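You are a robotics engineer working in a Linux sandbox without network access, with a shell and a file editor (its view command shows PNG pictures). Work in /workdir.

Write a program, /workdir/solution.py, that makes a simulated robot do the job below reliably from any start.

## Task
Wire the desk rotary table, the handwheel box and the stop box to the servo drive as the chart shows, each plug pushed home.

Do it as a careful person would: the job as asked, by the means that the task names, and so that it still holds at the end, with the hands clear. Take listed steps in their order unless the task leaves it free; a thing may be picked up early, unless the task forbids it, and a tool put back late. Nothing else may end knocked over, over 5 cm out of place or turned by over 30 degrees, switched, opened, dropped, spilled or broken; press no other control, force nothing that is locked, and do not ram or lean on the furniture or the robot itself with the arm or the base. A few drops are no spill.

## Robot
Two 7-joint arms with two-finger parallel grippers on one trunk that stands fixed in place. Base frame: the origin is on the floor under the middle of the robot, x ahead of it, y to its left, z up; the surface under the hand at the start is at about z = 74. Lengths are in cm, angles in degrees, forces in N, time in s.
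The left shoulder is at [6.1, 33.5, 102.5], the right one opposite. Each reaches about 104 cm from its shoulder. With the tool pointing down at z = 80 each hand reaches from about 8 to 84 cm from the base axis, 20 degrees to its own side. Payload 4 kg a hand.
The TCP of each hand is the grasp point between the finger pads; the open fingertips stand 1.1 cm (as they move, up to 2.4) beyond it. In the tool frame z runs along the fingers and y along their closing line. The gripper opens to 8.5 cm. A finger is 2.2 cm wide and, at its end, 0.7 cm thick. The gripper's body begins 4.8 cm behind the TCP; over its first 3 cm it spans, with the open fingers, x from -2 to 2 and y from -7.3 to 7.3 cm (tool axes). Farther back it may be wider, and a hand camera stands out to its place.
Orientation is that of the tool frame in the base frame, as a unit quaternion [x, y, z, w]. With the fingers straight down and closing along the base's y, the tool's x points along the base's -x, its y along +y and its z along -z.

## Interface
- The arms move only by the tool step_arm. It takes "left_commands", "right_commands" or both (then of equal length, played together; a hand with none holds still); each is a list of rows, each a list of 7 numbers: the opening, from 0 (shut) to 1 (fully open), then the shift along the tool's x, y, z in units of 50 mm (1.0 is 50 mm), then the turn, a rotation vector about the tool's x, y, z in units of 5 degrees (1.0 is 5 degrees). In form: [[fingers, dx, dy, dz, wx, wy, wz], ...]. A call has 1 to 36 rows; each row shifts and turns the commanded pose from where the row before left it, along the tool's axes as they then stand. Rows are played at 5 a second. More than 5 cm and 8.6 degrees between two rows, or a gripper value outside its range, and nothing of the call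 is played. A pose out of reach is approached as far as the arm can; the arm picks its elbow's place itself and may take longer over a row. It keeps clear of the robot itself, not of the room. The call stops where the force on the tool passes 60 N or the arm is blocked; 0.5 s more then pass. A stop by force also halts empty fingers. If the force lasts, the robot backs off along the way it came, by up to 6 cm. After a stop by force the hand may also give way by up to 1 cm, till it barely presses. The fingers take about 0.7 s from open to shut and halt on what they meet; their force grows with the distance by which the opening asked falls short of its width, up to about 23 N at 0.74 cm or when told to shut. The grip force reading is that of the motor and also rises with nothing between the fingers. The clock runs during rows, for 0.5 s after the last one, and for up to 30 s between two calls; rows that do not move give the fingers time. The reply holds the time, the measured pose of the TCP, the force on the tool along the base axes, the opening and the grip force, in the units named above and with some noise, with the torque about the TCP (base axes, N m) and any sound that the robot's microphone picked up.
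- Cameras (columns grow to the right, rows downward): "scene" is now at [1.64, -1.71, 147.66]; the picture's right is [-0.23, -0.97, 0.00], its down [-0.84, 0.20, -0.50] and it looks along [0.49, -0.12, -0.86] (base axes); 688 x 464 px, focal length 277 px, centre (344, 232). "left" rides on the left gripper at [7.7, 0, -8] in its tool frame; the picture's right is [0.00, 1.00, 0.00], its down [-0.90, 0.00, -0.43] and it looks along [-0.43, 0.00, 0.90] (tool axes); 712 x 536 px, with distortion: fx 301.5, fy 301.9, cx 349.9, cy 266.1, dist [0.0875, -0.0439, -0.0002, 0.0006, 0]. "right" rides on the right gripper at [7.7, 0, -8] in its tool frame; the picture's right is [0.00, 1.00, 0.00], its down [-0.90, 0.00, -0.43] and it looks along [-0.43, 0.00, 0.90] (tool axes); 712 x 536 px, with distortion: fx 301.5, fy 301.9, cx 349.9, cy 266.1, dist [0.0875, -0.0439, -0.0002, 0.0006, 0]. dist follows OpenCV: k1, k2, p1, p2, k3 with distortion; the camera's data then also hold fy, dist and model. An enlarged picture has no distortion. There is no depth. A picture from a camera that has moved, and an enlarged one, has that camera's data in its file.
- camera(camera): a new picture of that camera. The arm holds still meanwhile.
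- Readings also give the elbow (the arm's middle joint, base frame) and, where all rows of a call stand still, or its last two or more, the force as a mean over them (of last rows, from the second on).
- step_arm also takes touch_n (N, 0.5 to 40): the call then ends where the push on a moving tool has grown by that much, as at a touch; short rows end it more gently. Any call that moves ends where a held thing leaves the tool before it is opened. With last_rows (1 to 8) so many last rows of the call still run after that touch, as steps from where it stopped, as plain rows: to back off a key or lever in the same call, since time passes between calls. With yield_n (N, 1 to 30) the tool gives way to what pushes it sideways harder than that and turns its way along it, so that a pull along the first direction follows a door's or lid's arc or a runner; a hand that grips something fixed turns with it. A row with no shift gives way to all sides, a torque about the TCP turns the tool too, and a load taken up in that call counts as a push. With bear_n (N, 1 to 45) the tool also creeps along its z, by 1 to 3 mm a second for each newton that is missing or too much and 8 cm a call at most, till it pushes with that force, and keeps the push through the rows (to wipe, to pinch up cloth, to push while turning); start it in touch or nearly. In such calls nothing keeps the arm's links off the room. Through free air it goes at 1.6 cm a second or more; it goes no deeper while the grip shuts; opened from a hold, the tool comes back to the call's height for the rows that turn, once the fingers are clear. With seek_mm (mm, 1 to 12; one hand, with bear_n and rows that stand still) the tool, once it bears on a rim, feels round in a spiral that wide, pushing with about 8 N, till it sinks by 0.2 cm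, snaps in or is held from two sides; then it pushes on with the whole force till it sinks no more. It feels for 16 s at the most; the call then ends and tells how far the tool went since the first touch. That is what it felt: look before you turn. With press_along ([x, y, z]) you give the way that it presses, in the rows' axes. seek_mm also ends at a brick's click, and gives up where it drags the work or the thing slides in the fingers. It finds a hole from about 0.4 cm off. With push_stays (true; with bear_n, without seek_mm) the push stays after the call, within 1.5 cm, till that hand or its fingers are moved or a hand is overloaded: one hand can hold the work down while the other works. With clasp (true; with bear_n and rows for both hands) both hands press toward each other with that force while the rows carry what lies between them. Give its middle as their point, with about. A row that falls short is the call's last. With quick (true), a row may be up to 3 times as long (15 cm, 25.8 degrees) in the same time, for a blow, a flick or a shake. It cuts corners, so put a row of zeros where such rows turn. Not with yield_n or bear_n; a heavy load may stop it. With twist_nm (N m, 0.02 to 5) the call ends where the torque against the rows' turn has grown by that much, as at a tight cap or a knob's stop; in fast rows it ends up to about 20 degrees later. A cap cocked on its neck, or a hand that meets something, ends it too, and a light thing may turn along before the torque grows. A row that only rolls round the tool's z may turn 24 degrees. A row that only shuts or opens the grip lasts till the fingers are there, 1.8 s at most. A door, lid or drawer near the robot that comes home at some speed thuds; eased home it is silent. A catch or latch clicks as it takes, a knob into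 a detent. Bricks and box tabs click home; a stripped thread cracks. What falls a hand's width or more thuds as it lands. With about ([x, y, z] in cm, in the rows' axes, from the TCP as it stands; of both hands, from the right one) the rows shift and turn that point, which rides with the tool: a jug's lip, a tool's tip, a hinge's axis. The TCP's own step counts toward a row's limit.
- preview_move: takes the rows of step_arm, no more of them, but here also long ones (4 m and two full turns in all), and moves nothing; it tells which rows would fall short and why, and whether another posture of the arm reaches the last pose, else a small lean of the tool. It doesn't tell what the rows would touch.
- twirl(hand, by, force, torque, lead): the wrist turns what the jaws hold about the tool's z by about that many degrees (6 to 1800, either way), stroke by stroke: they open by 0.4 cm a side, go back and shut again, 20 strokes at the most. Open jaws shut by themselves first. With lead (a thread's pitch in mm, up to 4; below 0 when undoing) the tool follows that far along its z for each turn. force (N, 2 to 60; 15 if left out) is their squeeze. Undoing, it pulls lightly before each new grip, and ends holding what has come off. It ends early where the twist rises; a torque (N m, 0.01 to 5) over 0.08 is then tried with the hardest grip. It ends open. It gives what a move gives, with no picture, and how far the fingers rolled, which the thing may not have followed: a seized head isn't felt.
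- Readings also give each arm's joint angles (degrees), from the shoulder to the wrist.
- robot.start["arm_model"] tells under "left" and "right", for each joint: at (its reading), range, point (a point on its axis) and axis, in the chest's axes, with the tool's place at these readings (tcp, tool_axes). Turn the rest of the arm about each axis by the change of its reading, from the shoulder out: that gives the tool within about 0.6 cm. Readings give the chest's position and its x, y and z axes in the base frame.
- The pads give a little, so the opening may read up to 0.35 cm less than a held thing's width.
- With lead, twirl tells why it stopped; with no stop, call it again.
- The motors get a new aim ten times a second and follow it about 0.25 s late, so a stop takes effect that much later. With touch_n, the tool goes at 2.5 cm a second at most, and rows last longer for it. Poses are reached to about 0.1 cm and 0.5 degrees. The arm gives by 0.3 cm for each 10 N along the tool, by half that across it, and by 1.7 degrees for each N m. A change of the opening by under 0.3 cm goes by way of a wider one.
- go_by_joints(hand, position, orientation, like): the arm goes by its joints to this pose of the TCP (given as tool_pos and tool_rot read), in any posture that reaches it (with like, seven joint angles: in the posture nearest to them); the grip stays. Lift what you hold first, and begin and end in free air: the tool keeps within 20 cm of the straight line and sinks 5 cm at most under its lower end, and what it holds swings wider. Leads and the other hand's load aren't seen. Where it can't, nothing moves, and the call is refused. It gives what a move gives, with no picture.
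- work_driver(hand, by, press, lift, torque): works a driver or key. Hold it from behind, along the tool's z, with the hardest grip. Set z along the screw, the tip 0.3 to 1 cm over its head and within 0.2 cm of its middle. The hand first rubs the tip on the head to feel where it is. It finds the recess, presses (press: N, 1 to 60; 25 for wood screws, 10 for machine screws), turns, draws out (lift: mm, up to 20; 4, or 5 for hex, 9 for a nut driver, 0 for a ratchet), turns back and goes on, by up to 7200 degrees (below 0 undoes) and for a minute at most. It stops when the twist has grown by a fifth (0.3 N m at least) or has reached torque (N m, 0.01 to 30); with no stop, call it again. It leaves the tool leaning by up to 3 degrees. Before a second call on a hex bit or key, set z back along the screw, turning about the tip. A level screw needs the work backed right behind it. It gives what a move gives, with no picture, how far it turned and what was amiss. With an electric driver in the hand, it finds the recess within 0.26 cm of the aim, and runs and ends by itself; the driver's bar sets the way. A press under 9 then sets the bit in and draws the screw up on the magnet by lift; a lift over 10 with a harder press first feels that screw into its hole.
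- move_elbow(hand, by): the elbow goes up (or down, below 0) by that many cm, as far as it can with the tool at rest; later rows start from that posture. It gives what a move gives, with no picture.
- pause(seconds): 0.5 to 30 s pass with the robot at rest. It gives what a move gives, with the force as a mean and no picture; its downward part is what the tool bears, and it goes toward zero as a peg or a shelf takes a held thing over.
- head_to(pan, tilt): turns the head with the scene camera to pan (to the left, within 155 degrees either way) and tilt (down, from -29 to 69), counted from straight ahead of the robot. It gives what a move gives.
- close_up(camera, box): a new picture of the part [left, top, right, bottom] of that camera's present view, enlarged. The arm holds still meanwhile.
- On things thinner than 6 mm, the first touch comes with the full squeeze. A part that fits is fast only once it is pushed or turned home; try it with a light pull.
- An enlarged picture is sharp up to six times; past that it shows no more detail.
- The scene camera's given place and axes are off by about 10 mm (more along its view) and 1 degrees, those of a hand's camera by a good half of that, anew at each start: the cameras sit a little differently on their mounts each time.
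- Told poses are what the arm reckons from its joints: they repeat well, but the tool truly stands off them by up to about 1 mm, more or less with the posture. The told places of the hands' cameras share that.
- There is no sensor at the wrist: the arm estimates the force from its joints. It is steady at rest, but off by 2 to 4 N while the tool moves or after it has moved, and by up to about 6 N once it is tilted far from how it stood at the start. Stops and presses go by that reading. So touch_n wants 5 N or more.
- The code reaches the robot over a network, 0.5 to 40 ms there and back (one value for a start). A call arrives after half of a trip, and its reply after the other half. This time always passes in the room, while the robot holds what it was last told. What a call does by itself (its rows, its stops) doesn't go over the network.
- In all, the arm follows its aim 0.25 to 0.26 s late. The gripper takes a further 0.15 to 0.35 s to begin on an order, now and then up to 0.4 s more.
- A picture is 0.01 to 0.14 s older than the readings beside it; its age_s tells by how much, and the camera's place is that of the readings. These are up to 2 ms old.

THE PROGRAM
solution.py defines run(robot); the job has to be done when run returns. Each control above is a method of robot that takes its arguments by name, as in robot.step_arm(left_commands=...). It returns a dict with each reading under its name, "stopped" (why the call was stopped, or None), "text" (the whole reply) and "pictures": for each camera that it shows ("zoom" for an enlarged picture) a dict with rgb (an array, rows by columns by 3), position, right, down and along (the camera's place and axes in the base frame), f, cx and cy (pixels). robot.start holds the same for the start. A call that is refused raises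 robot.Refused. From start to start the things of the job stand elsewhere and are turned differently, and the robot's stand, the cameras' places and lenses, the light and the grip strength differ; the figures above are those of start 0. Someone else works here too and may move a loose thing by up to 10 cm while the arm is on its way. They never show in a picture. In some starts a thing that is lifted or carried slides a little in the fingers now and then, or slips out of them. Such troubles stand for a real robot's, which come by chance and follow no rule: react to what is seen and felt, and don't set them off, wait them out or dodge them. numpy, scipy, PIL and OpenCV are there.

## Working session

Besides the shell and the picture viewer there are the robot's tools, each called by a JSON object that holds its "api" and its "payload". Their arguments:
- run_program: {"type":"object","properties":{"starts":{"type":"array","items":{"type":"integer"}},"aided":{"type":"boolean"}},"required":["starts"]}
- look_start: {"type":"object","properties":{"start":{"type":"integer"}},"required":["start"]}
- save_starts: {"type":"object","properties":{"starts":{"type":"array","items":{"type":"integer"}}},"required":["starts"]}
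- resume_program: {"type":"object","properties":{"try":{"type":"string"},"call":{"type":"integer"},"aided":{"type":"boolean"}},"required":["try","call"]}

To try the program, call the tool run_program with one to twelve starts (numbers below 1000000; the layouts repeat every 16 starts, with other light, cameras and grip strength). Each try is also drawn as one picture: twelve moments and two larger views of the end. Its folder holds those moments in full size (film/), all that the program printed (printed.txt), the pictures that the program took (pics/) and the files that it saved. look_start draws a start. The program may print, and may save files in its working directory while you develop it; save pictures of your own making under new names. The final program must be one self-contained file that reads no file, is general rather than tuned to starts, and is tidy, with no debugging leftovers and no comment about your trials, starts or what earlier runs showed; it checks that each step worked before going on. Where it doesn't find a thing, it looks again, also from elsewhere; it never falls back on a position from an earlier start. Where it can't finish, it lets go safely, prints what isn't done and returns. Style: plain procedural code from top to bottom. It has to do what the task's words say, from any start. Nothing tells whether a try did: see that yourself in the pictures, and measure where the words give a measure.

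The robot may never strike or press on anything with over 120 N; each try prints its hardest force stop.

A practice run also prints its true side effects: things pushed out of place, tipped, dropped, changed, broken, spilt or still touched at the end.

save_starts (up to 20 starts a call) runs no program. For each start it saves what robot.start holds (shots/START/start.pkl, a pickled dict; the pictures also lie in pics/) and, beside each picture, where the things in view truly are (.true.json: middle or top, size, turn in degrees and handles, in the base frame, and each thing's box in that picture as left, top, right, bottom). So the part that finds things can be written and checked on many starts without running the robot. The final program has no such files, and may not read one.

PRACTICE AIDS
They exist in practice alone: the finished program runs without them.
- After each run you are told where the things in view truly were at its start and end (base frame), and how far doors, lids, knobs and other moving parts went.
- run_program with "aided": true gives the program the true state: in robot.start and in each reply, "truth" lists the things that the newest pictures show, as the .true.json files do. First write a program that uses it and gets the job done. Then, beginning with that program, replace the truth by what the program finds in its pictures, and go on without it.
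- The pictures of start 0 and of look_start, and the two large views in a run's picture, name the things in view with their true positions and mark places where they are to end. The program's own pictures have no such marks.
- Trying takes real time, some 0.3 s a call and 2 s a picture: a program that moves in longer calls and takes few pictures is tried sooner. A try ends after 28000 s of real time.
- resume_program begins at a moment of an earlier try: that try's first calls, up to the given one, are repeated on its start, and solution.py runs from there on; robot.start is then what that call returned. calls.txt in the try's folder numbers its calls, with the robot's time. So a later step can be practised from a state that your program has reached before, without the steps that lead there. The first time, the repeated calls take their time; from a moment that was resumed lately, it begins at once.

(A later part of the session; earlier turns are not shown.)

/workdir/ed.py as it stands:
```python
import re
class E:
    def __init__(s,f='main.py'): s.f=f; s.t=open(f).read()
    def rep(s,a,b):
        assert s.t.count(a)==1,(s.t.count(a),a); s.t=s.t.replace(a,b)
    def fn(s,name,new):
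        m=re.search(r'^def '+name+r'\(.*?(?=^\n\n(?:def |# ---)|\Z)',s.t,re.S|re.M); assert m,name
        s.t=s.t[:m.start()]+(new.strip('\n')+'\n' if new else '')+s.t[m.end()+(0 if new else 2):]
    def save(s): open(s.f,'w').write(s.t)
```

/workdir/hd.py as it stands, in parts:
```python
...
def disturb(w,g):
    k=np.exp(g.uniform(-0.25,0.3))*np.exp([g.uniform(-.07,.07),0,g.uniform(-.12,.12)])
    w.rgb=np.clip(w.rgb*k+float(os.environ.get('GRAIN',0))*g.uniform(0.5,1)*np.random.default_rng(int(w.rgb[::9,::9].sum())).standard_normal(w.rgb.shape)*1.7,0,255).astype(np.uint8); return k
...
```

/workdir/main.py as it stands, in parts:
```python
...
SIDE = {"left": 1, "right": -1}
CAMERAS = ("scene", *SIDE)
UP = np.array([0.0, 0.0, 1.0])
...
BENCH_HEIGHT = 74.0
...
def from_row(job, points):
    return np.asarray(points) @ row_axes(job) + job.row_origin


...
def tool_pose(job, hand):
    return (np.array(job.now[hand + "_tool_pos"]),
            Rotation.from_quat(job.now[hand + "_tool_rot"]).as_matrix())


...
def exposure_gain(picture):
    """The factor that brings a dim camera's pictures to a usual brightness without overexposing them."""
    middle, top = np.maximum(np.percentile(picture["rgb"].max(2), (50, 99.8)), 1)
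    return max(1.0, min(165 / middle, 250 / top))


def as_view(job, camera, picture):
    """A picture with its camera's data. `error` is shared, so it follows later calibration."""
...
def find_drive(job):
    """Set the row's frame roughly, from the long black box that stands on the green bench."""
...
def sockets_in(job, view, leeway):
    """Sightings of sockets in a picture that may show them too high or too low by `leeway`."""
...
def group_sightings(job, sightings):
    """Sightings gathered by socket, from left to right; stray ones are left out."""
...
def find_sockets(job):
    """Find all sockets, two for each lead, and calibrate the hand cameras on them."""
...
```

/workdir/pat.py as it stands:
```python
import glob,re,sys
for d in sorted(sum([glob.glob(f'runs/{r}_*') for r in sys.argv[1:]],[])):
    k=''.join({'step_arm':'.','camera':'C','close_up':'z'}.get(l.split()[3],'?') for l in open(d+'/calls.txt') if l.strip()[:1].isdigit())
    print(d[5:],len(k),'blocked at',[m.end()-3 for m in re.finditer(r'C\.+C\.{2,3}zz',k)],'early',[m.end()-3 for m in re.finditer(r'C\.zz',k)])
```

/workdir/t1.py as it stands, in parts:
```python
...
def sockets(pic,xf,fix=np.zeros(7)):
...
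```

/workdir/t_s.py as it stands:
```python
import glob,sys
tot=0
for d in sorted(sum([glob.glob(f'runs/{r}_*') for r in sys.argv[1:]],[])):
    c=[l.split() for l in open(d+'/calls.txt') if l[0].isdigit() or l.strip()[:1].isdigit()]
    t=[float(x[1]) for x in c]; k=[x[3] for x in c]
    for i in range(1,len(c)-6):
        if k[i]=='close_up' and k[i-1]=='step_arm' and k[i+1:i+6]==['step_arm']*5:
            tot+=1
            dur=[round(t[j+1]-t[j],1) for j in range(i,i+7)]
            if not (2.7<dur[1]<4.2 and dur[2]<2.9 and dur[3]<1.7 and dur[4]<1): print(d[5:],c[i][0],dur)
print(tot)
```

```bash
cd /workdir; sed -n 328,478p main.py; ls runs/060_start888012/pics/*.png | xargs -n1 basename | tr '\n' ' '; python3 - <<'E'
import cv2,glob,numpy as np
fs=sorted(glob.glob('runs/060_start888012/pics/*.png'))[3:]
ims=[]
for f in fs[:12]:
    im=cv2.resize(cv2.imread(f),(534,402),interpolation=cv2.INTER_AREA); cv2.putText(im,f[-14:],(5,20),0,.6,(0,0,255),2); ims.append(im)
cv2.imwrite('/tmp/f.png',np.vstack([np.hstack(ims[i:i+4]) for i in range(0,12,4)]))
E
```

```text
def roundness(rgb, step, blur):
    """How well each place is ringed by a socket's edge, and how busy its surroundings are."""
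    level = cv2.GaussianBlur(np.log(rgb.astype(np.float32).mean(2) + 25), (0, 0), blur / step)
    slope = (cv2.Sobel(level, -1, 1, 0) + 1j * cv2.Sobel(level, -1, 0, 1)) / (8 * step)
    edges = slope ** 2 / (np.abs(slope) ** 2 + 0.25)
    span = np.arange(-round(1.5 / step), round(1.5 / step) + 1) * step
    offset = span[None] + 1j * span[:, None]
    weight = np.exp(-0.5 * ((np.abs(offset) - SOCKET_RADIUS) / 0.1) ** 2)
    ring = weight * np.exp(2j * np.angle(offset)) / weight.sum()
    beside = ((np.abs(offset.real) > 0.8) & (np.abs(offset.imag) < 0.6)).astype(np.float32)
    return (cv2.filter2D(edges.real, -1, ring.real) + cv2.filter2D(edges.imag, -1, ring.imag),
            cv2.filter2D(np.abs(edges), -1, beside / beside.sum()))


def front_sheet(job, middle, half_width, low, high, step):
    """Points on the devices' fronts around `middle`, laid out as they read."""
    offsets = lattice(0, np.arange(half_width, -half_width, -step), np.arange(high, low, -step))
    return middle + offsets[0].swapaxes(0, 1) @ row_axes(job)


def peak_point(score, points, row, column):
    """The place of a peak of `score`, finer than its cells."""
    near = np.s_[max(row - 3, 0):row + 4, max(column - 3, 0):column + 4]
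    weight = np.maximum(score[near] - 0.8 * score[row, column], 0)
    return np.tensordot(weight, points[near], 2) / weight.sum()


def sockets_in(job, view, leeway):
    """Sightings of sockets in a picture that may show them too high or too low by `leeway`."""
    step = 0.05
    points = front_sheet(job, job.row_origin + SOCKET_HEIGHT * UP, 45, -leeway, leeway, step)
    rgb, shown = resample(view, points)
    ring, busy = roundness(rgb, step, blur=0.065)
    peaks = (ring == ndimage.maximum_filter(ring, 21)) & (ring - busy > 0.4) & (busy < 0.3)
    sightings = []
    for row, column in np.argwhere(peaks & ndimage.minimum_filter(shown, 41)):
        point = peak_point(ring, points, row, column)
        ray = point - view.origin
        place = view.origin + ray * (job.row_origin[2] + SOCKET_HEIGHT - view.origin[2]) / ray[2]
        sightings.append(SimpleNamespace(view=view, pixel=project(view, point), place=place))
    return sightings


def group_sightings(job, sightings):
    """Sightings gathered by socket, from left to right; stray ones are left out."""
    places = to_row(job, [sighting.place for sighting in sightings])
    free = np.abs(places[:, 0] - np.median(places[:, 0])) < 2.2
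    groups = []
    while free.any() and len(groups) < 2 * len(COLOURS):
        near = (np.linalg.norm(places[:, None] - places, axis=2) < 2.8) & free & free[:, None]
        members = np.flatnonzero(near[near.sum(1).argmax()])
        free[members] = False
        if len(members) > 1:
            groups.append((-places[members, 1].mean(), [sightings[index] for index in members]))
    return [group for _, group in sorted(groups, key=lambda entry: entry[0])]


def adjust(job, groups):
    """Solve for the sockets' places and the hand cameras' errors together; set the row's frame."""
    def misfit(values):
        errors, places = dict(zip(SIDE, values[:12].reshape(2, 6))), values[12:].reshape(-1, 3)
        terms = [(project(sighting.view, place, errors[sighting.view.camera]) - sighting.pixel) / 0.7
                 for place, group in zip(places, groups) for sighting in group]
        out, left, up = to_row(job, places).T
        off_line = out - np.polyval(np.polyfit(left, out, 1), left)
        return np.concatenate(terms + [values[:12] / 0.6, off_line / 0.04, (up - up.mean()) / 0.04])

    guess = [np.median([sighting.place for sighting in group], 0) for group in groups]
    result = least_squares(misfit, np.concatenate([np.zeros(12), *guess]), loss="soft_l1", f_scale=1.5)
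    for hand, error in zip(SIDE, result.x[:12].reshape(2, 6)):
        job.camera_error[hand][:] = error
    places = result.x[12:].reshape(-1, 3)
    middle, direction, _ = main_axis(places)
    job.row_origin = middle - SOCKET_HEIGHT * UP
    job.row_yaw = yaw_of(direction * np.sign(direction[1])) - 90
    return places, np.percentile(np.abs(result.fun), 90)


def make_socket(job, place, group):
    """A socket with the picture of its label. Only the drive has light letters on a dark front."""
    points = front_sheet(job, place, 2.85, 1.2, 3.1, 0.04)
    sheets = [resample(sighting.view, points) for sighting in group]
    sizes = [shown.all() * cv2.contourArea(cv2.convexHull(
        project(sighting.view, points).reshape(-1, 2).astype(np.float32)))
        for sighting, (_, shown) in zip(group, sheets)]
    grey = sheets[int(np.argmax(sizes))][0].mean(2).astype(np.float32)
    ink = grey - np.median(grey[-4:], 0)
    on_drive = ink.mean() > 0
    ink = np.maximum(ink if on_drive else -ink, 0)
    marked = ink > 0.5 * np.percentile(ink, 97)
    rows, columns = np.flatnonzero(marked.mean(1) > 0.1), np.flatnonzero(marked.mean(0) > 0.05)
    if len(rows) and len(columns):
        ink = ink[rows[0]:rows[-1] + 1, columns[0]:columns[-1] + 1]
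    return SimpleNamespace(place=place, label=ink, on_drive=on_drive, colour=None, filled=False, attempts=0)


def view_fronts(job, hand, shift):
    """Pictures of this hand's half of the row, from attitudes that differ enough to calibrate."""
    views = []
    side = SIDE[hand]
    job.opening[hand] = FULL_OPENING
    for out, left, yaw, pitch in ((10, 17, 80, 0), (1, 22, 35, 15), (0, 23, 0, 20), (3, 14, 0, 0), (0, 3, 10, 20)):
        attitude = (job.row_yaw + side * yaw, 0, pitch)
        target = from_row(job, [out, side * (left + shift), SOCKET_HEIGHT])
        position = target - tool_axes(attitude) @ (CAMERA_MOUNT + 23 * job.mount_axes[hand][:, 2])
        move(job, {hand: [(position, attitude)]}, settle=1)
        views.append(look(job, hand))
    park(job, [hand])
    return views


def find_sockets(job):
    """Find all sockets, two for each lead, and calibrate the hand cameras on them."""
    views = []
    for shift in (0, 6, -4):
        for hand in SIDE:
            views += view_fronts(job, hand, shift)
        for _ in range(3):
            sightings = [sighting for view in views for sighting in sockets_in(job, view, 5)]
            groups = group_sightings(job, sightings) if sightings else []
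            if len(groups) < 3:
                break
            places, misfit = adjust(job, groups)
        else:
            sockets = [make_socket(job, place, group) for place, group in zip(places, groups)]
            on_drive = sum(socket.on_drive for socket in sockets)
            if misfit < 4 and on_drive == len(sockets) - on_drive == len(COLOURS):
                job.sockets = sockets
                return True
    return False


def calibrate_head(job):
    """Make the head camera agree with the hands on the sockets of the light boxes; True if it does."""
    places = np.array([socket.place for socket in job.sockets if not socket.on_drive])
    view = look(job, "scene", places[:, None] + lattice((-8, 8), (-8, 8), 0).reshape(-1, 3))
    sightings = sockets_in(job, view, 10)
    candidates = [[seen.pixel for seen in sightings if np.linalg.norm(seen.place - place) < 9] for place in places]

    def misfit(error, pixels):
        return np.append(project(view, places, error) - pixels, error)

    fits = [least_squares(misfit, np.zeros(6), args=(pixels,)) for pixels in itertools.product(*candidates)]
    best = min(fits, key=lambda fit: fit.cost, default=None)
    if best is None or best.cost > 30:
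        return False
    view.error[:] = best.x
    return True


# ---------------------------------------------------------------- reading the chart
000_left.png 000_right.png 000_scene.png 008_scene.png 010_left.png 013_left.png 015_left.png 017_left.png 020_left.png 024_right.png 026_right.png 028_right.png 031_right.png 033_right.png 037_left.png 040_left.png 042_left.png 045_left.png 047_left.png 051_right.png 054_right.png 056_right.png 058_right.png 060_right.png 065_left.png 067_left.png 069_left.png 072_left.png 074_left.png 078_right.png 080_right.png 083_right.png 085_right.png 087_right.png 
```

View /tmp/f.png

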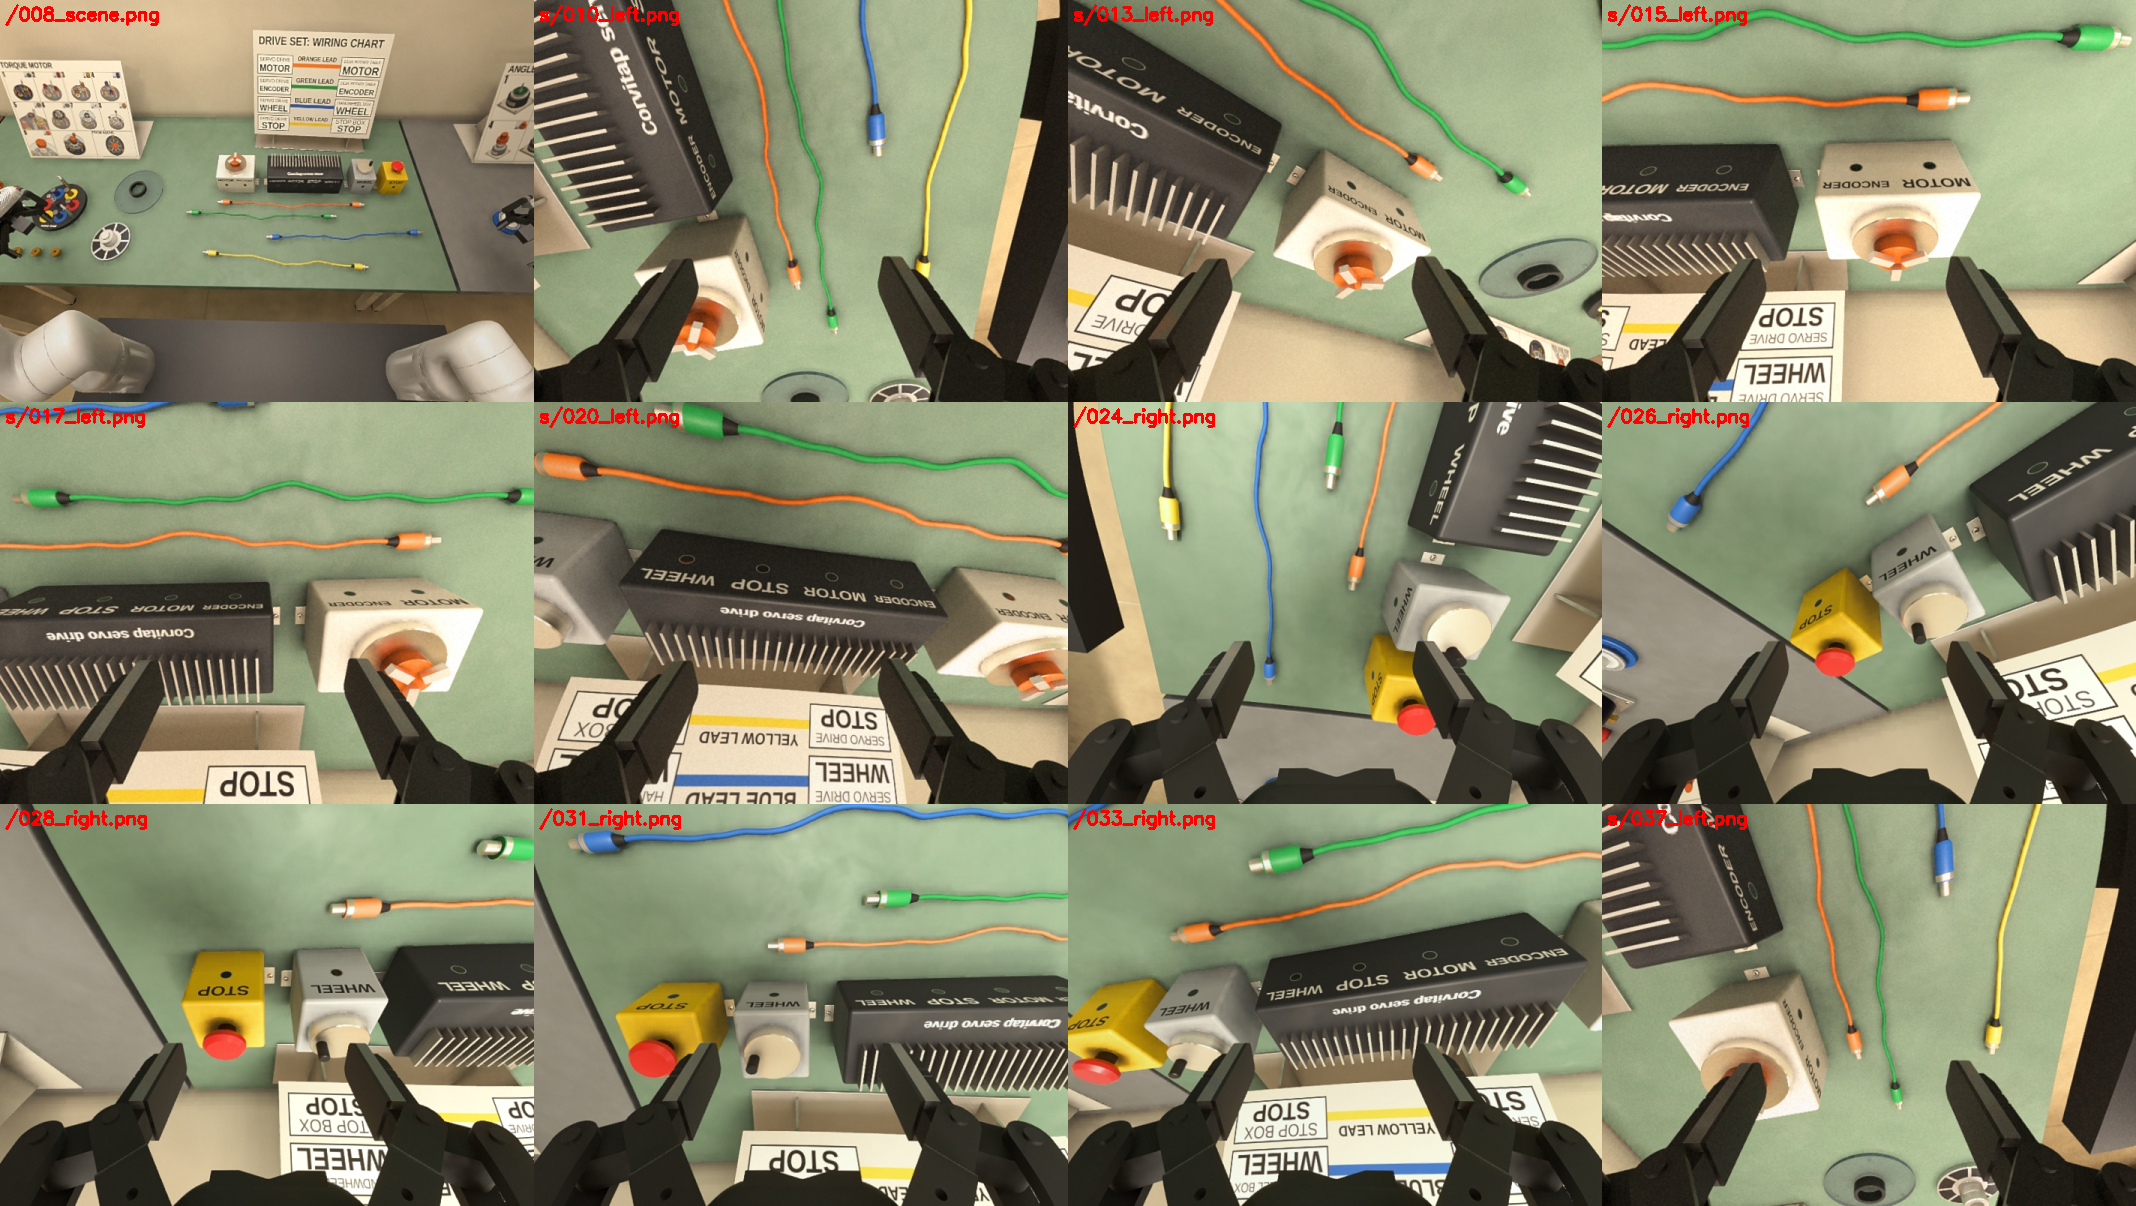

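```bash
cd /workdir && cat off.py; echo ----; head -50 od.py; cat runs/060_start888012/pics/010_left.json; echo; cat runs/060_start888012/pics/000_left.json; ls *.py | tr '\n' ' '; ls shots | tr '\n' ' '; grep -l "find_sockets" *.py | grep -v main
```

```text
from main import *
import main, pickle, glob, zlib, json, time, sys
np.set_printoptions(precision=2, suppress=True, linewidth=160)
def V(f):
    d=pickle.load(open(f,'rb')); d['rgb']=cv2.imdecode(d['rgb'],1); return SimpleNamespace(**d)
def v(run,n): return V(f'runs/{run}/v{n:03d}.pkl')
def state(run,n=None):
    fs=sorted(glob.glob(f'runs/{run}/state*.bin'))
    if n is not None: fs=[f for f in fs if int(f[-7:-4])<=n][-1:]
    return SimpleNamespace(**pickle.loads(zlib.decompress(open(fs[0],'rb').read())))
def show(im): cv2.imwrite('pics/a.png',im[...,::-1])
----
from hd import *
runs=[lg.split('/')[1] for lg in sorted(glob.glob('runs/0*/log.txt')) if lg.split('/')[1][:3] in ('013','014','015','024','027') and 'start26' not in lg[:16] and '013_start26' not in lg]
def oone(a):
    run,seed=a; ref=state(run); fs=sorted(glob.glob(f'runs/{run}/v*.pkl'))[:16]; ws=[V(f) for f in fs]
    if [w.camera for w in ws]!=['scene']+['left']*5+['right']*5+['scene']*5: return run,'skip',None
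    job=SimpleNamespace(camera_error={c:np.zeros(6) for c in CAMERAS},whole_view={},row_origin=BENCH_HEIGHT*UP,row_yaw=0.,sockets=[],chart_order=[])
    ks={}
    for w in ws:
        ks[w.camera]=disturb(w,np.random.default_rng([seed,runs.index(run),CAMERAS.index(w.camera)])) if seed else 1
        w.error=job.camera_error[w.camera]
    job.whole_view['scene']=ws[0]
    if not main.find_drive(job): return run,'drive',ks['scene']
    if abs(job.bench_depth-ref.bench_depth)>1.5: return run,f'depth {job.bench_depth:.1f} {ref.bench_depth:.1f}',ks['scene']
    main.view_fronts=lambda job,hand,shift:[w for w in ws if w.camera==hand and shift==0]
    if not main.find_sockets(job): return run,'sockets',ks
    P=np.array([s.place for s in job.sockets]); T=np.array([[49,y,78.2] for y in (15.1,8.9,-2,-8,-14,-20,-30.5,-40.7)]); T+=np.round((P-T).mean(0)/5)*5
    if np.abs(P-T).max()>0.22: return run,'off',(np.abs(P-T).max(0),np.abs([s.place for s in ref.sockets]-T).max(0))
    main.look=lambda *a:ws[12]
    if not main.calibrate_head(job): return run,'head',ks['scene']
    Q=from_row(ref,lattice((5,25),(-40,40),0).reshape(-1,3)); e=np.abs(project(ws[11],Q)-project(ws[11],Q,ref.camera_error['scene'])).max()
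    if e>2.5: return run,'headoff',e
    main.look=lambda *a:ws[13]
    if not main.read_chart(job,32): return run,'chart '+str(list(chart_bars(job,ws[13]))),ks['scene']
    if [s.colour for s in job.sockets]!=[s.colour for s in ref.sockets]: return run,'WRONG',ks['scene']
    halves=[from_row(job,lattice((0,job.bench_depth+3),span,0)) for span in ((-3,60),(-56,3))]
    plan=plan_of_bench(job,ws[14:],halves)
    return run,'ok' if len(plan.plugs)==8 else 'plugs '+''.join(p.colour[0] for p in plan.plugs),ks['scene']
if __name__=='__main__':
  with mp.Pool(2) as pool:
    for seed in eval(sys.argv[1]):
        r=pool.map(oone,[(x,seed) for x in runs])
        print(seed,'ok',sum(x[1]=='ok' for x in r),'of',sum(x[1]!='skip' for x in r),flush=True)
        for x in [x for x in r if x[1] not in('ok','skip')][:5]:
            print('  ',*x,state(x[0]).bench_tint)
{"position": [46.21, -6.49, 98.87], "right": [-0.9821, 0.1887, 0.0026], "down": [0.1716, 0.8866, 0.4295], "along": [0.0787, 0.4223, -0.9031], "f": 301.5, "cx": 349.9, "cy": 266.1, "fy": 301.9, "dist": [0.0875, -0.0439, -0.0002, 0.0006, 0], "model": "radial", "age_s": 0.024}
{"position": [37.74, 7.52, 116.74], "right": [0.0004, 1.0, -0.0021], "down": [0.9033, 0.0005, 0.429], "along": [0.429, -0.002, -0.9033], "f": 301.5, "cx": 349.9, "cy": 266.1, "fy": 301.9, "dist": [0.0875, -0.0439, -0.0002, 0.0006, 0], "model": "radial", "age_s": 0.029}build.py cl.py dbg.py e1.py e2.py e3.py e4.py e5.py e6.py ed.py expo.py fake.py gd.py hd.py hd0.py ld.py ld2.py lib0.py main.py main_v1.py main_v10.py main_v11.py main_v11a.py main_v11b.py main_v12.py main_v13.py main_v2.py main_v3.py main_v4.py main_v5.py main_v6.py main_v7.py main_v8.py main_v9.py mont.py od.py off.py pat.py plans.py probe.py sd.py sm.py solution.py t1.py t10.py t11.py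 t12.py t13.py t2.py t3.py t4.py t5.py t6.py t7.py t8.py t9.py t_d.py t_e.py t_f.py t_m.py t_o.py t_r.py t_s.py t_x.py views.py 0 1 10 11 11200 12 12800 13 14 14400 15 1600 16000 17600 19200 2 20800 208000 22400 24000 240011 240012 240013 240014 240015 241611 241612 241613 241614 241615 243211 243212 243213 243214 243215 244811 244812 244813 244814 244815 25600 27200 28800 3 30400 3200 4 40001 40018 40035 40052 40069 40086 40103 40120 40137 40154 40171 40188 40205 40222 40239 40256 40273 40290 40307 40324 4800 5 6 6400 7 8 8000 880011 880012 880013 880014 880015 881611 881612 881613 881614 881615 883211 883212 883213 883214 883215 884811 884812 884813 884814 884815 9 9600 dbg.py
e1.py
e2.py
od.py
solution.py
t5.py
```

{"api": "save_starts", "payload": {"starts": [888012,808011,616008]}}

```text
shots/888012: start.pkl, pics/000_scene.true.json, pics/000_right.true.json, pics/000_left.true.json
shots/808011: start.pkl, pics/000_scene.true.json, pics/000_right.true.json, pics/000_left.true.json
shots/616008: start.pkl, pics/000_scene.true.json, pics/000_right.true.json, pics/000_left.true.json
```

```bash
cd /workdir && cat > fs.py <<'E'
from hd import *
def pic(f):
    p=json.load(open(f[:-4]+'.json')); p['rgb']=cv2.imread(f)[...,::-1].copy(); return p
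def load(run,m=main,seed=0):
    fs=sorted(glob.glob(f'runs/{run}/pics/*.png')); cam=lambda f:f[:-4].split('_')[-1]
    def get(f,c=None):
        p=pic(f)
        if seed:
            w=SimpleNamespace(rgb=p['rgb']); disturb(w,np.random.default_rng([seed,int(run.split('start')[1]),CAMERAS.index(c or cam(f))])); p['rgb']=w.rgb
        return p
    job=SimpleNamespace(gain={cam(f):exposure_gain(get(f)) for f in fs[:3]},camera_error={c:np.zeros(6) for c in CAMERAS},whole_view={},row_origin=BENCH_HEIGHT*UP,row_yaw=0.,sockets=[],chart_order=[])
    def view(f):
        c=cam(f); w=as_view(SimpleNamespace(gain={'scene':job.gain[c]},camera_error={'scene':job.camera_error[c]}),'scene',get(f)); w.camera=c; return w
    fs=list(itertools.takewhile(lambda f:'zoom' not in f,fs[3:]))
    job.whole_view['scene']=view(fs[0]); job.found=m.find_drive(job)
    ws=[view(f) for f in fs if cam(f) in SIDE]
    job.passes=0
    def vf(job,hand,shift):
        k=(0,6,-4).index(shift); job.passes=k+1
        return [w for w in ws[10*k:10*k+10] if w.camera==hand]
    m.view_fronts=vf
    return job,ws
def truth(P):
    T=np.array([[49,y,78.2] for y in (15.1,8.9,-2,-8,-14,-20,-30.5,-40.7)]); return T+np.round((P.mean(0)-T.mean(0))/5)*5
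if __name__=='__main__':
  adj=main.adjust; mk=main.make_socket
  for run in sys.argv[1:]:
    s=pickle.load(open(f"shots/{run.split('start')[1]}/start.pkl",'rb'))
    for h in SIDE:
        p,R=tool_pose(SimpleNamespace(now=s),h); print(h,R.T@(s['pictures'][h]['position']-p))
    job,ws=load(run); print(run,job.gain,job.row_origin,job.row_yaw)
    def a(job,g):
        r=adj(job,g); print(' pass',job.passes,[len(x) for x in g],round(r[1],2),r[0][:,1],job.row_origin,round(job.row_yaw,2),job.camera_error['left'],job.camera_error['right']); return r
    def k(*x):
        r=mk(*x); print(int(r.on_drive),end=''); return r
    main.adjust=a; main.make_socket=k
    print(main.find_sockets(job))
E
python3 fs.py 060_start888012 053_start808011 053_start616008
```

```text
left [ 7.65 -0.04 -8.08]
right [ 7.66 -0.02 -7.94]
060_start888012 {'left': 1.0, 'right': 1.0, 'scene': 1.0} [ 57.67 -14.12  74.  ] -1.1013083504723085
False
left [ 7.63  0.03 -8.08]
right [ 7.69  0.04 -7.93]
053_start808011 {'left': np.float64(1.02880658436214), 'right': np.float64(1.02880658436214), 'scene': 1.0} [51.54 -8.5  74.  ] -0.38128660661264746
 pass 1 [2, 3, 3, 2, 4, 5, 4] 0.33 [ 13.99   3.1   -2.9   -8.89 -14.9  -25.38 -35.57] [ 49.01 -10.08  74.  ] 0.09 [ 0.06  0.33  0.79 -0.02 -0.15 -0.05] [-0.03  0.12  1.27  0.37  0.14  0.17]
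 pass 1 [4, 5, 6, 6, 2, 6, 5, 4] 0.73 [ 20.1   13.91   3.03  -2.96  -8.93 -14.96 -25.42 -35.59] [49.04 -6.35 74.01] -0.0 [-0.01  0.36  0.84 -0.09 -0.14 -0.09] [-0.01  0.16  1.28  0.44  0.02  0.22]
 pass 1 [4, 5, 6, 6, 2, 6, 5, 4] 0.74 [ 20.1   13.91   3.03  -2.96  -8.93 -14.96 -25.42 -35.59] [49.04 -6.35 74.02] -0.0 [-0.01  0.36  0.84 -0.08 -0.14 -0.09] [-0.01  0.17  1.28  0.44  0.01  0.22]
00111100True
left [ 7.67 -0.05 -8.1 ]
right [ 7.69 -0.05 -7.9 ]
053_start616008 {'left': 1.0, 'right': np.float64(1.0080645161290323), 'scene': 1.0} [57.94 -7.25 74.  ] 1.4324565234050937
 pass 1 [4, 4, 7, 7, 7, 7, 6, 5] 0.68 [ 20.09  13.88   2.98  -3.02  -9.01 -15.01 -25.51 -35.69] [58.97 -6.41 74.08] 0.05 [-0.52 -0.16 -0.4   0.3   0.16  0.37] [ 0.5  -0.1   0.62  0.37 -0.52  0.1 ]
 pass 1 [4, 4, 7, 7, 7, 7, 6, 5] 0.68 [ 20.09  13.89   2.98  -3.02  -9.01 -15.01 -25.51 -35.69] [58.97 -6.41 74.09] 0.05 [-0.51 -0.18 -0.41  0.26  0.15  0.36] [ 0.51 -0.1   0.62  0.36 -0.52  0.09]
 pass 1 [4, 4, 7, 7, 7, 7, 6, 5] 0.68 [ 20.09  13.89   2.98  -3.02  -9.01 -15.01 -25.51 -35.69] [58.97 -6.41 74.08] 0.05 [-0.51 -0.18 -0.41  0.26  0.15  0.36] [ 0.51 -0.1   0.62  0.36 -0.52  0.09]
00111100True
```

```bash
cd /workdir && cat > fs2.py <<'E'
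from fs import *
X={0:49,1:64,2:54,3:54,4:59,5:64,6:49,7:49,8:59,9:54,10:54,11:49,12:54,13:49,14:64,15:64}
seen=set(); RUNS=[]
for d in sorted(glob.glob('runs/0*')):
    n=int(d.split('start')[1]); fs_=sorted(glob.glob(d+'/pics/*.png'))
    if int(d[5:8])>=13 and n not in seen and [f[:-4].split('_')[-1] for f in fs_[3:14]]==['scene']+['left']*5+['right']*5: seen.add(n); RUNS.append(d[5:])
def tx(run): return X[int(run.split('start')[1])%16]
def one(run):
    job,ws=load(run); e=job.row_origin[0]-tx(run); yaw=job.row_yaw; out=[]
    if RUNS.index(run)%8==0 or '888012' in run:
        for off in range(-7,8):
            job.row_origin[0]=tx(run)+off
            s=[x for w in ws[:10] for x in sockets_in(job,w,5)]; g=group_sightings(job,s) if s else []
            out.append(f'{sum(map(len,g))}/{len(g)}')
    return run,e,yaw,out
if __name__=='__main__':
    with mp.Pool(2) as pool: r=pool.map(one,RUNS)
    e=np.array([x[1] for x in r]); y=np.array([x[2] for x in r]); print(len(e),e.mean(),e.std(),np.sort(e)[:6],np.sort(e)[-8:],'yaw',y.std(),np.abs(y).max())
    print(' '*24,*[f'{o:5d}' for o in range(-7,8)])
    for x in r:
        if x[3]: print(f'{x[0]:18s} {x[1]:5.1f}',*[f'{o:>5s}' for o in x[3]])
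E
time python3 fs2.py
```

```text
142 0.2210015517879615 1.1676895901333135 [-2.69 -2.59 -1.95 -1.93 -1.71 -1.55] [2.14 2.25 2.54 2.54 2.64 2.69 2.79 3.67] yaw 0.9603072211238233 2.751756058207249
                            -7    -6    -5    -4    -3    -2    -1     0     1     2     3     4     5     6     7
013_start16          1.2   0/0   0/0   0/0  21/8  32/8  46/8  45/8  46/8  45/8  42/8  28/8   9/4   0/0   0/0   2/1
013_start31         -1.0   2/1   0/0  20/8  24/8  45/8  47/8  46/8  46/8  45/8  46/8  35/8  25/8   7/3   0/0   2/1
015_start49          0.1   0/0   0/0   0/0  21/8  41/8  45/8  44/8  44/8  44/8  44/8  32/8  20/8   2/1   0/0   0/0
019_start321606     -0.4   0/0   0/0   6/3  20/8  34/8  47/8  47/8  47/8  47/8  45/8  37/8  21/7   8/4   0/0   0/0
019_start968013      0.5   0/0   0/0  20/8  24/8  42/8  47/8  45/8  45/8  43/8  34/8  24/8   0/0   0/0   0/0   0/0
025_start123457      1.1   0/0   0/0   4/2  20/7  32/8  46/8  44/8  44/8  42/8  33/8  25/7  10/4   4/2   0/0   0/0
025_start777008     -0.2   0/0   0/0   0/0  20/8  30/8  46/8  45/8  45/8  45/8  45/8  38/8  28/8  17/8   0/0   2/1
029_start24          1.6   0/0   0/0   4/2  19/7  28/8  44/8  47/8  45/8  44/8  37/8  23/6   7/3   2/1   0/0   0/0
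030_start51205       2.5   0/0   0/0   2/1  10/4  23/7  37/8  46/8  43/8  43/8  37/8  24/6  13/4   5/2   0/0   0/0
031_start660811     -0.9   0/0   0/0  20/8  23/8  39/8  47/8  47/8  47/8  47/8  47/8  39/8  24/8   4/2   0/0   0/0
035_start584008     -1.2   0/0   0/0   8/4  25/8  34/8  46/8  46/8  46/8  46/8  46/8  44/8  29/8  15/7   2/1   0/0
036_start984015     -1.0   0/0   0/0  13/6  20/8  39/8  47/8  46/8  47/8  47/8  47/8  41/8  27/8   8/4   0/0   0/0
037_start600008      2.2   0/0   0/0   0/0  10/5  23/8  41/8  42/8  41/8  41/8  36/8  19/7   4/2   0/0   0/0   0/0
040_start40035       1.2   0/0   0/0   0/0   6/3  23/8  40/8  45/8  43/8  43/8  41/8  27/8  15/5   8/4   4/2   0/0
052_start296003      2.1   0/0   0/0   0/0  16/6  26/8  44/8  42/8  39/8  38/8  31/7  20/7   4/2   0/0   0/0   0/0
053_start680009      1.1   0/0   0/0   0/0  16/6  29/8  47/8  47/8  46/8  46/8  43/8  30/8  14/6   4/2   0/0   2/1
059_start248002      0.0   0/0   0/0   0/0  21/8  30/8  48/8  48/8  47/8  47/8  47/8  43/8  24/8   4/2   0/0   0/0
060_start64014       1.0   0/0   0/0   0/0  18/7  34/8  47/8  45/8  46/8  46/8  43/8  27/8  14/7   0/0   0/0   0/0
060_start888012      3.7   0/0   0/0   0/0   0/0  17/7  33/8  42/8  40/8  39/8  29/8   7/3   0/0   0/0   0/0   0/0
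real	4m29.056s
user	6m25.852s
sys	0m29.502s
```

```bash
cd /workdir && python3 - <<'E'
from ed import E
e=E()
e.rep('''def group_sightings(job, sightings):
    """Sightings gathered by socket, from left to right; stray ones are left out."""
''','''def group_sightings(job, views):
    """The pictures' sightings gathered by socket, from left to right; stray ones are left out."""
    sightings = [sighting for view in views for sighting in sockets_in(job, view, 5)]
    if not sightings:
        return []
''')
e.rep('''def adjust(job, groups):''','''def find_fronts(job, views):
    """Move the row's frame in or out to where the pictures agree best on sockets."""
    origins = from_row(job, [[out, 0, 0] for out in (0, -3, 3, -6, 6)])
    counts = []
    for origin in origins:
        job.row_origin = origin
        counts.append(sum(map(len, group_sightings(job, views))))
    job.row_origin = origins[np.argmax(counts)]


def adjust(job, groups):''')
e.rep('''        for _ in range(3):
            sightings = [sighting for view in views for sighting in sockets_in(job, view, 5)]
            groups = group_sightings(job, sightings) if sightings else []
''','''        find_fronts(job, views)
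        for _ in range(3):
            groups = group_sightings(job, views)
''')
e.save()
E
grep -n group_sightings main.py
cat > fs3.py <<'E'
from fs2 import *
def one(a):
    run,seed=a
    job,ws=load(run,seed=seed)
    if not job.found: return run,'drive',0,0,0
    if seed: job.row_origin[0]=tx(run)+np.random.default_rng([seed,RUNS.index(run)]).uniform(-7,7)
    e=job.row_origin[0]-tx(run); t=time.process_time()
    if not main.find_sockets(job): return run,'sockets',e,0,0
    t=time.process_time()-t
    P=np.array([s.place for s in job.sockets]); g=min(map(len,group_sightings(job,ws[:10*job.passes])))
    return run,'ok' if job.passes==1 else 'passes',np.abs(P-truth(P)).max(),g,t
if __name__=='__main__':
  with mp.Pool(2) as pool:
    for seed in eval(sys.argv[1]):
        r=pool.map(one,[(x,seed) for x in RUNS],chunksize=4)
        ok=[x for x in r if x[1]=='ok']
        print(seed,len(ok),'of',len(r),[x[:3] for x in r if x[1]!='ok'],'worst',[(x[0],round(float(x[2]),2)) for x in sorted(ok,key=lambda x:-x[2])[:4]],'least group',np.bincount([x[3] for x in ok]),'cpu',max(x[4] for x in ok),flush=True)
E
nohup python3 fs3.py "[0,1]" > fs3.out 2>&1 &
cd /workdir; python3 t_s.py 059 060; python3 pat.py 059 060; tail -42 runs/060_start760010/calls.txt | tr '\n' ';'; ls runs/060_start760010/pics/*.png | tail -22 | xargs -n1 basename | tr '\n' ' '; sed -n '/^def socket_pose/,/^def leave_plug/p' main.py
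```

```text
371:def group_sightings(job, views):
394:        counts.append(sum(map(len, group_sightings(job, views))))
460:            groups = group_sightings(job, views)
059_start104000 231 [1.3, 2.0, 2.0, 1.9, 1.3, 0.7, 3.4]
060_start64014 259 [1.3, 3.2, 2.2, 1.9, 0.8, 4.6, 1.0]
060_start696009 244 [1.4, 2.4, 2.6, 1.4, 0.7, 3.5, 1.5]
060_start760010 274 [1.3, 2.6, 1.6, 4.9, 0.7, 1.7, 2.2]
060_start952013 192 [1.5, 2.1, 2.1, 1.9, 1.3, 0.7, 3.9]
060_start952013 232 [1.4, 3.1, 2.4, 1.5, 1.5, 3.5, 1.4]
120
059_start104000 289 blocked at [] early []
059_start176001 262 blocked at [] early []
059_start248002 263 blocked at [] early []
059_start312003 285 blocked at [] early []
059_start376004 285 blocked at [] early []
059_start440005 307 blocked at [] early [155, 163]
059_start504006 285 blocked at [] early []
059_start568007 262 blocked at [] early []
060_start128015 289 blocked at [] early []
060_start632008 299 blocked at [] early []
060_start64014 285 blocked at [] early []
060_start696009 262 blocked at [] early []
060_start760010 296 blocked at [] early []
060_start824011 343 blocked at [180] early []
060_start888012 72 blocked at [] early []
060_start952013 289 blocked at [] early []
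255 415.5 s step_arm;256 418.0 s step_arm;257 418.0 s camera;258 421.4 s step_arm;259 421.5 s camera;260 423.3 s step_arm;261 425.2 s step_arm;262 426.5 s step_arm;263 427.2 s step_arm;264 430.7 s step_arm;265 431.6 s step_arm;266 431.6 s close_up;267 433.0 s step_arm;268 436.1 s step_arm;269 438.3 s step_arm;270 439.6 s step_arm;271 440.3 s step_arm;272 444.5 s step_arm;273 446.2 s step_arm;274 446.2 s close_up;275 447.5 s step_arm;276 450.1 s step_arm;277 451.7 s step_arm;278 456.6 s step_arm;279 457.3 s step_arm;280 459.0 s step_arm;281 461.2 s step_arm;282 462.7 s step_arm;283 463.4 s step_arm;284 466.7 s step_arm;285 467.5 s step_arm;286 467.5 s close_up;287 467.6 s close_up;288 469.2 s step_arm;289 469.2 s close_up;290 469.2 s close_up;291 469.4 s close_up;292 469.4 s close_up;293 469.6 s close_up;294 469.6 s close_up;295 469.7 s close_up;296 469.8 s close_up;262_zoom.png 271_zoom.png 280_zoom.png 281_zoom.png 283_zoom.png 284_zoom.png 286_left.png 288_left.png 295_right.png 297_right.png 304_zoom.png 313_zoom.png 326_zoom.png 327_zoom.png 329_zoom.png 330_zoom.png 331_zoom.png 332_zoom.png 333_zoom.png 334_zoom.png 335_zoom.png 336_zoom.png def socket_pose(job, hand, hold, place):
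    """The hand's (position, attitude) with the held plug home in a socket, or None if there is none."""
    options = []
    for roll in range(-40, 41, 5):
        attitude = (job.row_yaw, roll, hold.dip)
        axes = tool_axes(attitude)
        position = place - PLUG_SHOULDER * heading(job.row_yaw) - axes @ hold.place
        cost = strain(hand, position + 1.5 * heading(job.row_yaw), attitude) + 0.2 * abs(roll)
        room = clearance(job, position + hand_points(hold.width) @ axes.T)
        if np.isfinite(cost) and room > -0.35:
            options.append((cost + 50 * max(0, -0.1 - room), position, attitude))
    return min(options, key=lambda option: option[0])[1:] if options else None


def sight_socket(job, view, socket):
    """The socket's place as this picture shows it between the fingers."""
    step = 0.025
    points = front_sheet(job, socket.place, 1.6, -1.6, 1.6, step)
    ring, _ = roundness(resample(view, points)[0], step, blur=0.04)
    near = np.where(np.linalg.norm(points - socket.place, axis=2) < 0.35, ring, 0)
    if near.max() < 0.3:
        return socket.place
    return peak_point(ring, points, *np.unravel_index(near.argmax(), near.shape))


def short_of(job, hand, home):
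    return (home - tool_pose(job, hand)[0]) @ heading(job.row_yaw)


def has_snapped(job):
    return "snap" in job.heard and "pop" not in job.heard.split("snap")[-1]


def press(job, hand, home, force):
    """Push the plug straight on till it bears with that force, and ease off again."""
    inward = heading(job.row_yaw)
    if slide(job, hand, (max(short_of(job, hand, home), 0) + ARM_GIVE * force) * inward, 0.25, touch_n=force):
        slide(job, hand, -0.9 * ARM_GIVE * force * inward, 0.5)


def feel_for_hole(job, hand, socket, reach):
    """Feel round for the hole. That tilts the hand, which would jam the plug, so turn it back about the hole."""
    attitude = tool_attitude(job, hand)
    along = [float(value) for value in tool_axes(attitude).T @ heading(job.row_yaw)]
    play(job, {hand: [STILL] * 3}, bear_n=12, seek_mm=reach, press_along=along)
    position, axes = tool_pose(job, hand)
    move(job, {hand: [(socket.place + tool_axes(attitude) @ axes.T @ (position - socket.place), attitude)]})


def push_home(job, hand, home, socket):
    """Get the pin past the socket's rim, then push the plug to its stop; True if it snapped in."""
    def is_on_rim():
        return short_of(job, hand, home) > PIN_LENGTH - 0.3 and not has_snapped(job)

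    if is_on_rim():
        press(job, hand, home, 14)
    for reach in (4, 7):
        if is_on_rim():
            feel_for_hole(job, hand, socket, reach)
    for force in (18, 26):
        if not is_on_rim():
            press(job, hand, home, force)
        if has_snapped(job) and short_of(job, hand, home) < 0:
            break
    return has_snapped(job)


def plug_in(job, hand, hold, socket):
    """Aim the held plug at its socket, push it home and let go; True if that worked.

    Its place in the fingers is measured by sight. In case that misleads, every second attempt at a
    socket goes by how the plug was picked up, and by touch.
    """
    by_sight = socket.attempts % 2 == 0
    socket.attempts += 1
    inward = heading(job.row_yaw)
    home, attitude = socket_pose(job, hand, hold, socket.place)
    for _ in range(4):
        if not move(job, {hand: [(home - AIM_DISTANCE * inward, attitude)]}, pace=1.5, settle=1):
            return False
        position, axes = tool_pose(job, hand)
        view = look(job, hand, position + lattice((-9, 3), (-2, 2), (1, 2.5)) @ axes.T)
        if not is_holding(job, hand, hold):
            return False
        if by_sight:
            hold = measure_hold(job, hand, view, hold)
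        pose = hold and socket_pose(job, hand, hold, socket.place)
        if pose is None:
            return False
        home, attitude = pose[0] + sight_socket(job, view, socket) - socket.place, pose[1]
        if not move(job, {hand: [(home - (PIN_LENGTH + 0.7) * inward, attitude)]}, pace=1):
            return False
        job.heard = ""
        slide(job, hand, (short_of(job, hand, home) + 0.3) * inward, 0.15, touch_n=8)
        early = short_of(job, hand, home) - PIN_LENGTH
        if early > 0.15:
            # The plug lies farther along the camera's line of sight than was thought.
            hold.place += early * (hold.place - CAMERA_MOUNT) / (CAMERA_MOUNT - hold.place)[0]
        elif push_home(job, hand, home, socket):
            socket.filled = True
            leave_plug(job, hand)
            return True
        slide(job, hand, (short_of(job, hand, home) - 2.2) * inward, 0.4)
    return False


def leave_plug(job, hand):
```

```bash
cd /workdir && python3 - <<'E'
import cv2,numpy as np
d='runs/060_start760010/pics/'
ims=[]
for k in ('304_zoom','313_zoom','297_right','326_zoom','327_zoom'):
    im=cv2.imread(d+k+'.png'); im=cv2.resize(im,None,fx=480/im.shape[0],fy=480/im.shape[0],interpolation=cv2.INTER_AREA); cv2.putText(im,k,(5,20),0,.6,(0,0,255),2); ims.append(im)
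cv2.imwrite('/tmp/g.png',np.hstack(ims))
E
cat > solution.py <<'E'
def run(robot):
    s=robot.start
    print({k:s.get(k) for k in ('clock','stopped','heard','right_tool_pos','right_tool_rot','right_force','right_grip_width')})
    t=robot.camera(camera='scene')['truth']+robot.camera(camera='right')['truth']
    print([{k:x[k] for k in x if k not in('box',)} for x in t if x['name']=='yellow plug'])
E
```

```text
(no output)
```

View /tmp/g.png

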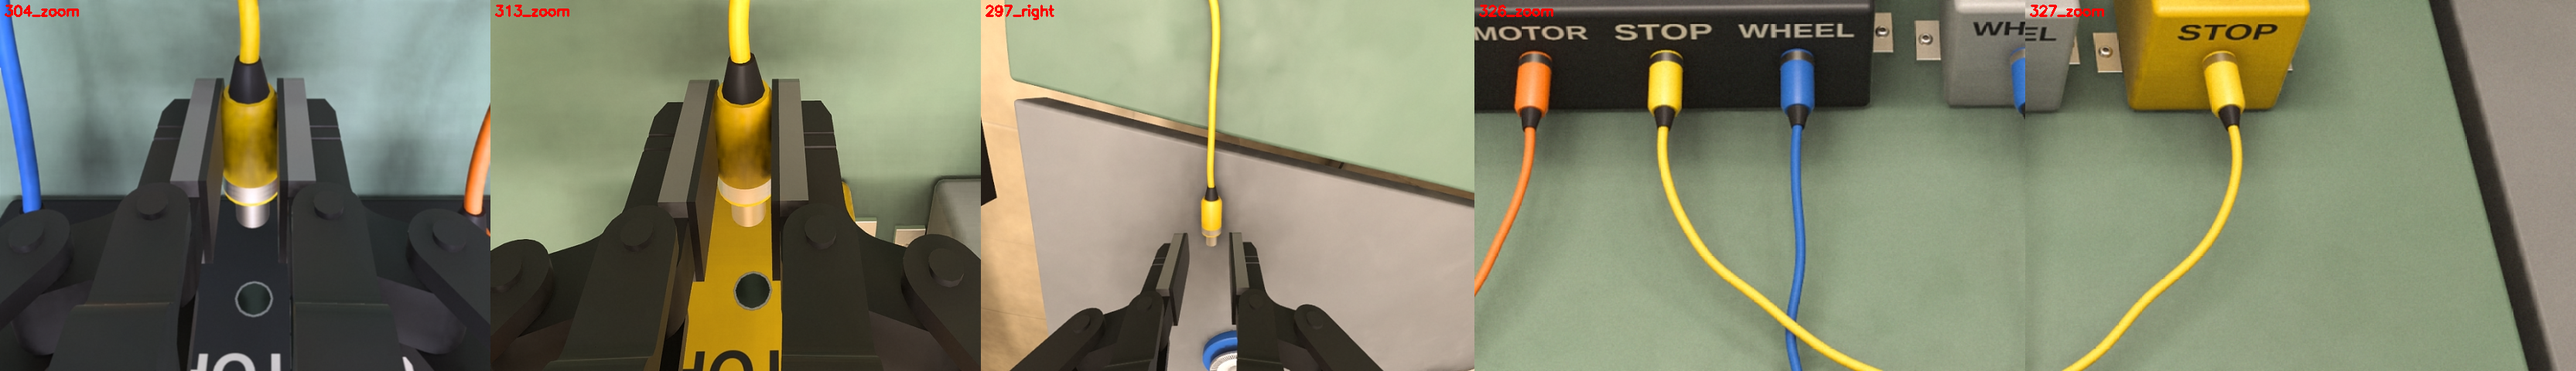

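{"api": "resume_program", "payload": {"try": "060_start760010", "call": 275, "aided": true}}

```text
start 760010: the program ran to its end; ended at 448 s after 2 calls; force stops 0; side effects: stop lead b is still touched; picture: runs/062_start760010/film.png
truly, at the start (base frame, cm): orange lead middle [45.7, 3.7, 74.3]; orange plug middle [46.6, 25.8, 74.8], turned 85.0 degrees; orange plug middle [44.8, -18.5, 74.7], turned -3.0 degrees; green lead middle [47.8, 22.6, 74.3]; green plug middle [54.5, 43.8, 74.7], turned -19.0 degrees; green plug middle [41.2, 1.3, 74.7], turned -19.0 degrees; blue lead middle [35.7, 13.9, 74.3]; blue plug middle [33.5, 35.9, 74.7], turned 6.0 degrees; blue plug middle [38.2, -8.2, 74.7], turned 6.0 degrees; yellow lead middle [31.4, -3.6, 74.3]; yellow plug middle [32.3, 18.5, 74.7], turned -3.0 degrees; yellow plug middle [30.7, -25.8, 74.7], turned -3.0 degrees; wiring chart middle [75.2, 19.2, 91.4], turned -83.0 degrees
truly, at the end (base frame, cm): orange lead middle [42.1, 23.5, 76.5]; orange plug middle [52.7, 35.1, 78.2], turned -144.0 degrees; orange plug middle [52.7, 12.0, 78.2], turned 70.0 degrees; green lead middle [41.1, 23.4, 76.0]; green plug middle [52.7, 28.9, 78.2], turned -92.0 degrees; green plug middle [52.7, 18.0, 78.2], turned 149.0 degrees; blue lead middle [41.0, -5.1, 76.1]; blue plug middle [52.7, 0.0, 78.2], turned -148.0 degrees; blue plug middle [52.7, -10.5, 78.2], turned -168.0 degrees; yellow lead middle [41.8, -6.9, 76.8]; yellow plug middle [52.7, 6.0, 78.2], turned -106.0 degrees; yellow plug middle [50.7, -20.5, 78.2], turned -175.0 degrees; magnet rotor middle [36.5, 70.0, 76.1], turned -90.0 degrees; motor cover middle [54.0, 66.5, 75.0], turned -70.0 degrees; new disc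 middle [44.5, -56.0, 76.2], turned -90.0 degrees; disc carrier middle [44.5, -56.0, 75.1], turned -90.0 degrees
{'clock': 447.5, 'stopped': None, 'heard': None, 'right_tool_pos': [50.34, -20.48, 79.93], 'right_tool_rot': [-0.002, 0.999, 0.001, -0.047], 'right_force': [0.2, -0.6, -1.7], 'right_grip_width': 1.44}
[{'name': 'yellow plug', 'centre': [52.7, 6.0, 78.2], 'size': [1.4, 1.4, 5.0], 'yaw': -106.0, 'tilt': 90, 'foot_top_z': [77.4, 78.9]}, {'name': 'yellow plug', 'centre': [50.7, -20.5, 78.2], 'size': [1.4, 1.4, 5.0], 'yaw': -175.0, 'tilt': 85, 'foot_top_z': [77.2, 79.1]}, {'name': 'yellow plug', 'centre': [52.7, 6.0, 78.2], 'size': [1.4, 1.4, 5.0], 'yaw': -106.0, 'tilt': 90, 'foot_top_z': [77.4, 78.9]}, {'name': 'yellow plug', 'centre': [50.7, -20.5, 78.2], 'size': [1.4, 1.4, 5.0], 'yaw': -175.0, 'tilt': 85, 'foot_top_z': [77.2, 79.1]}]
```

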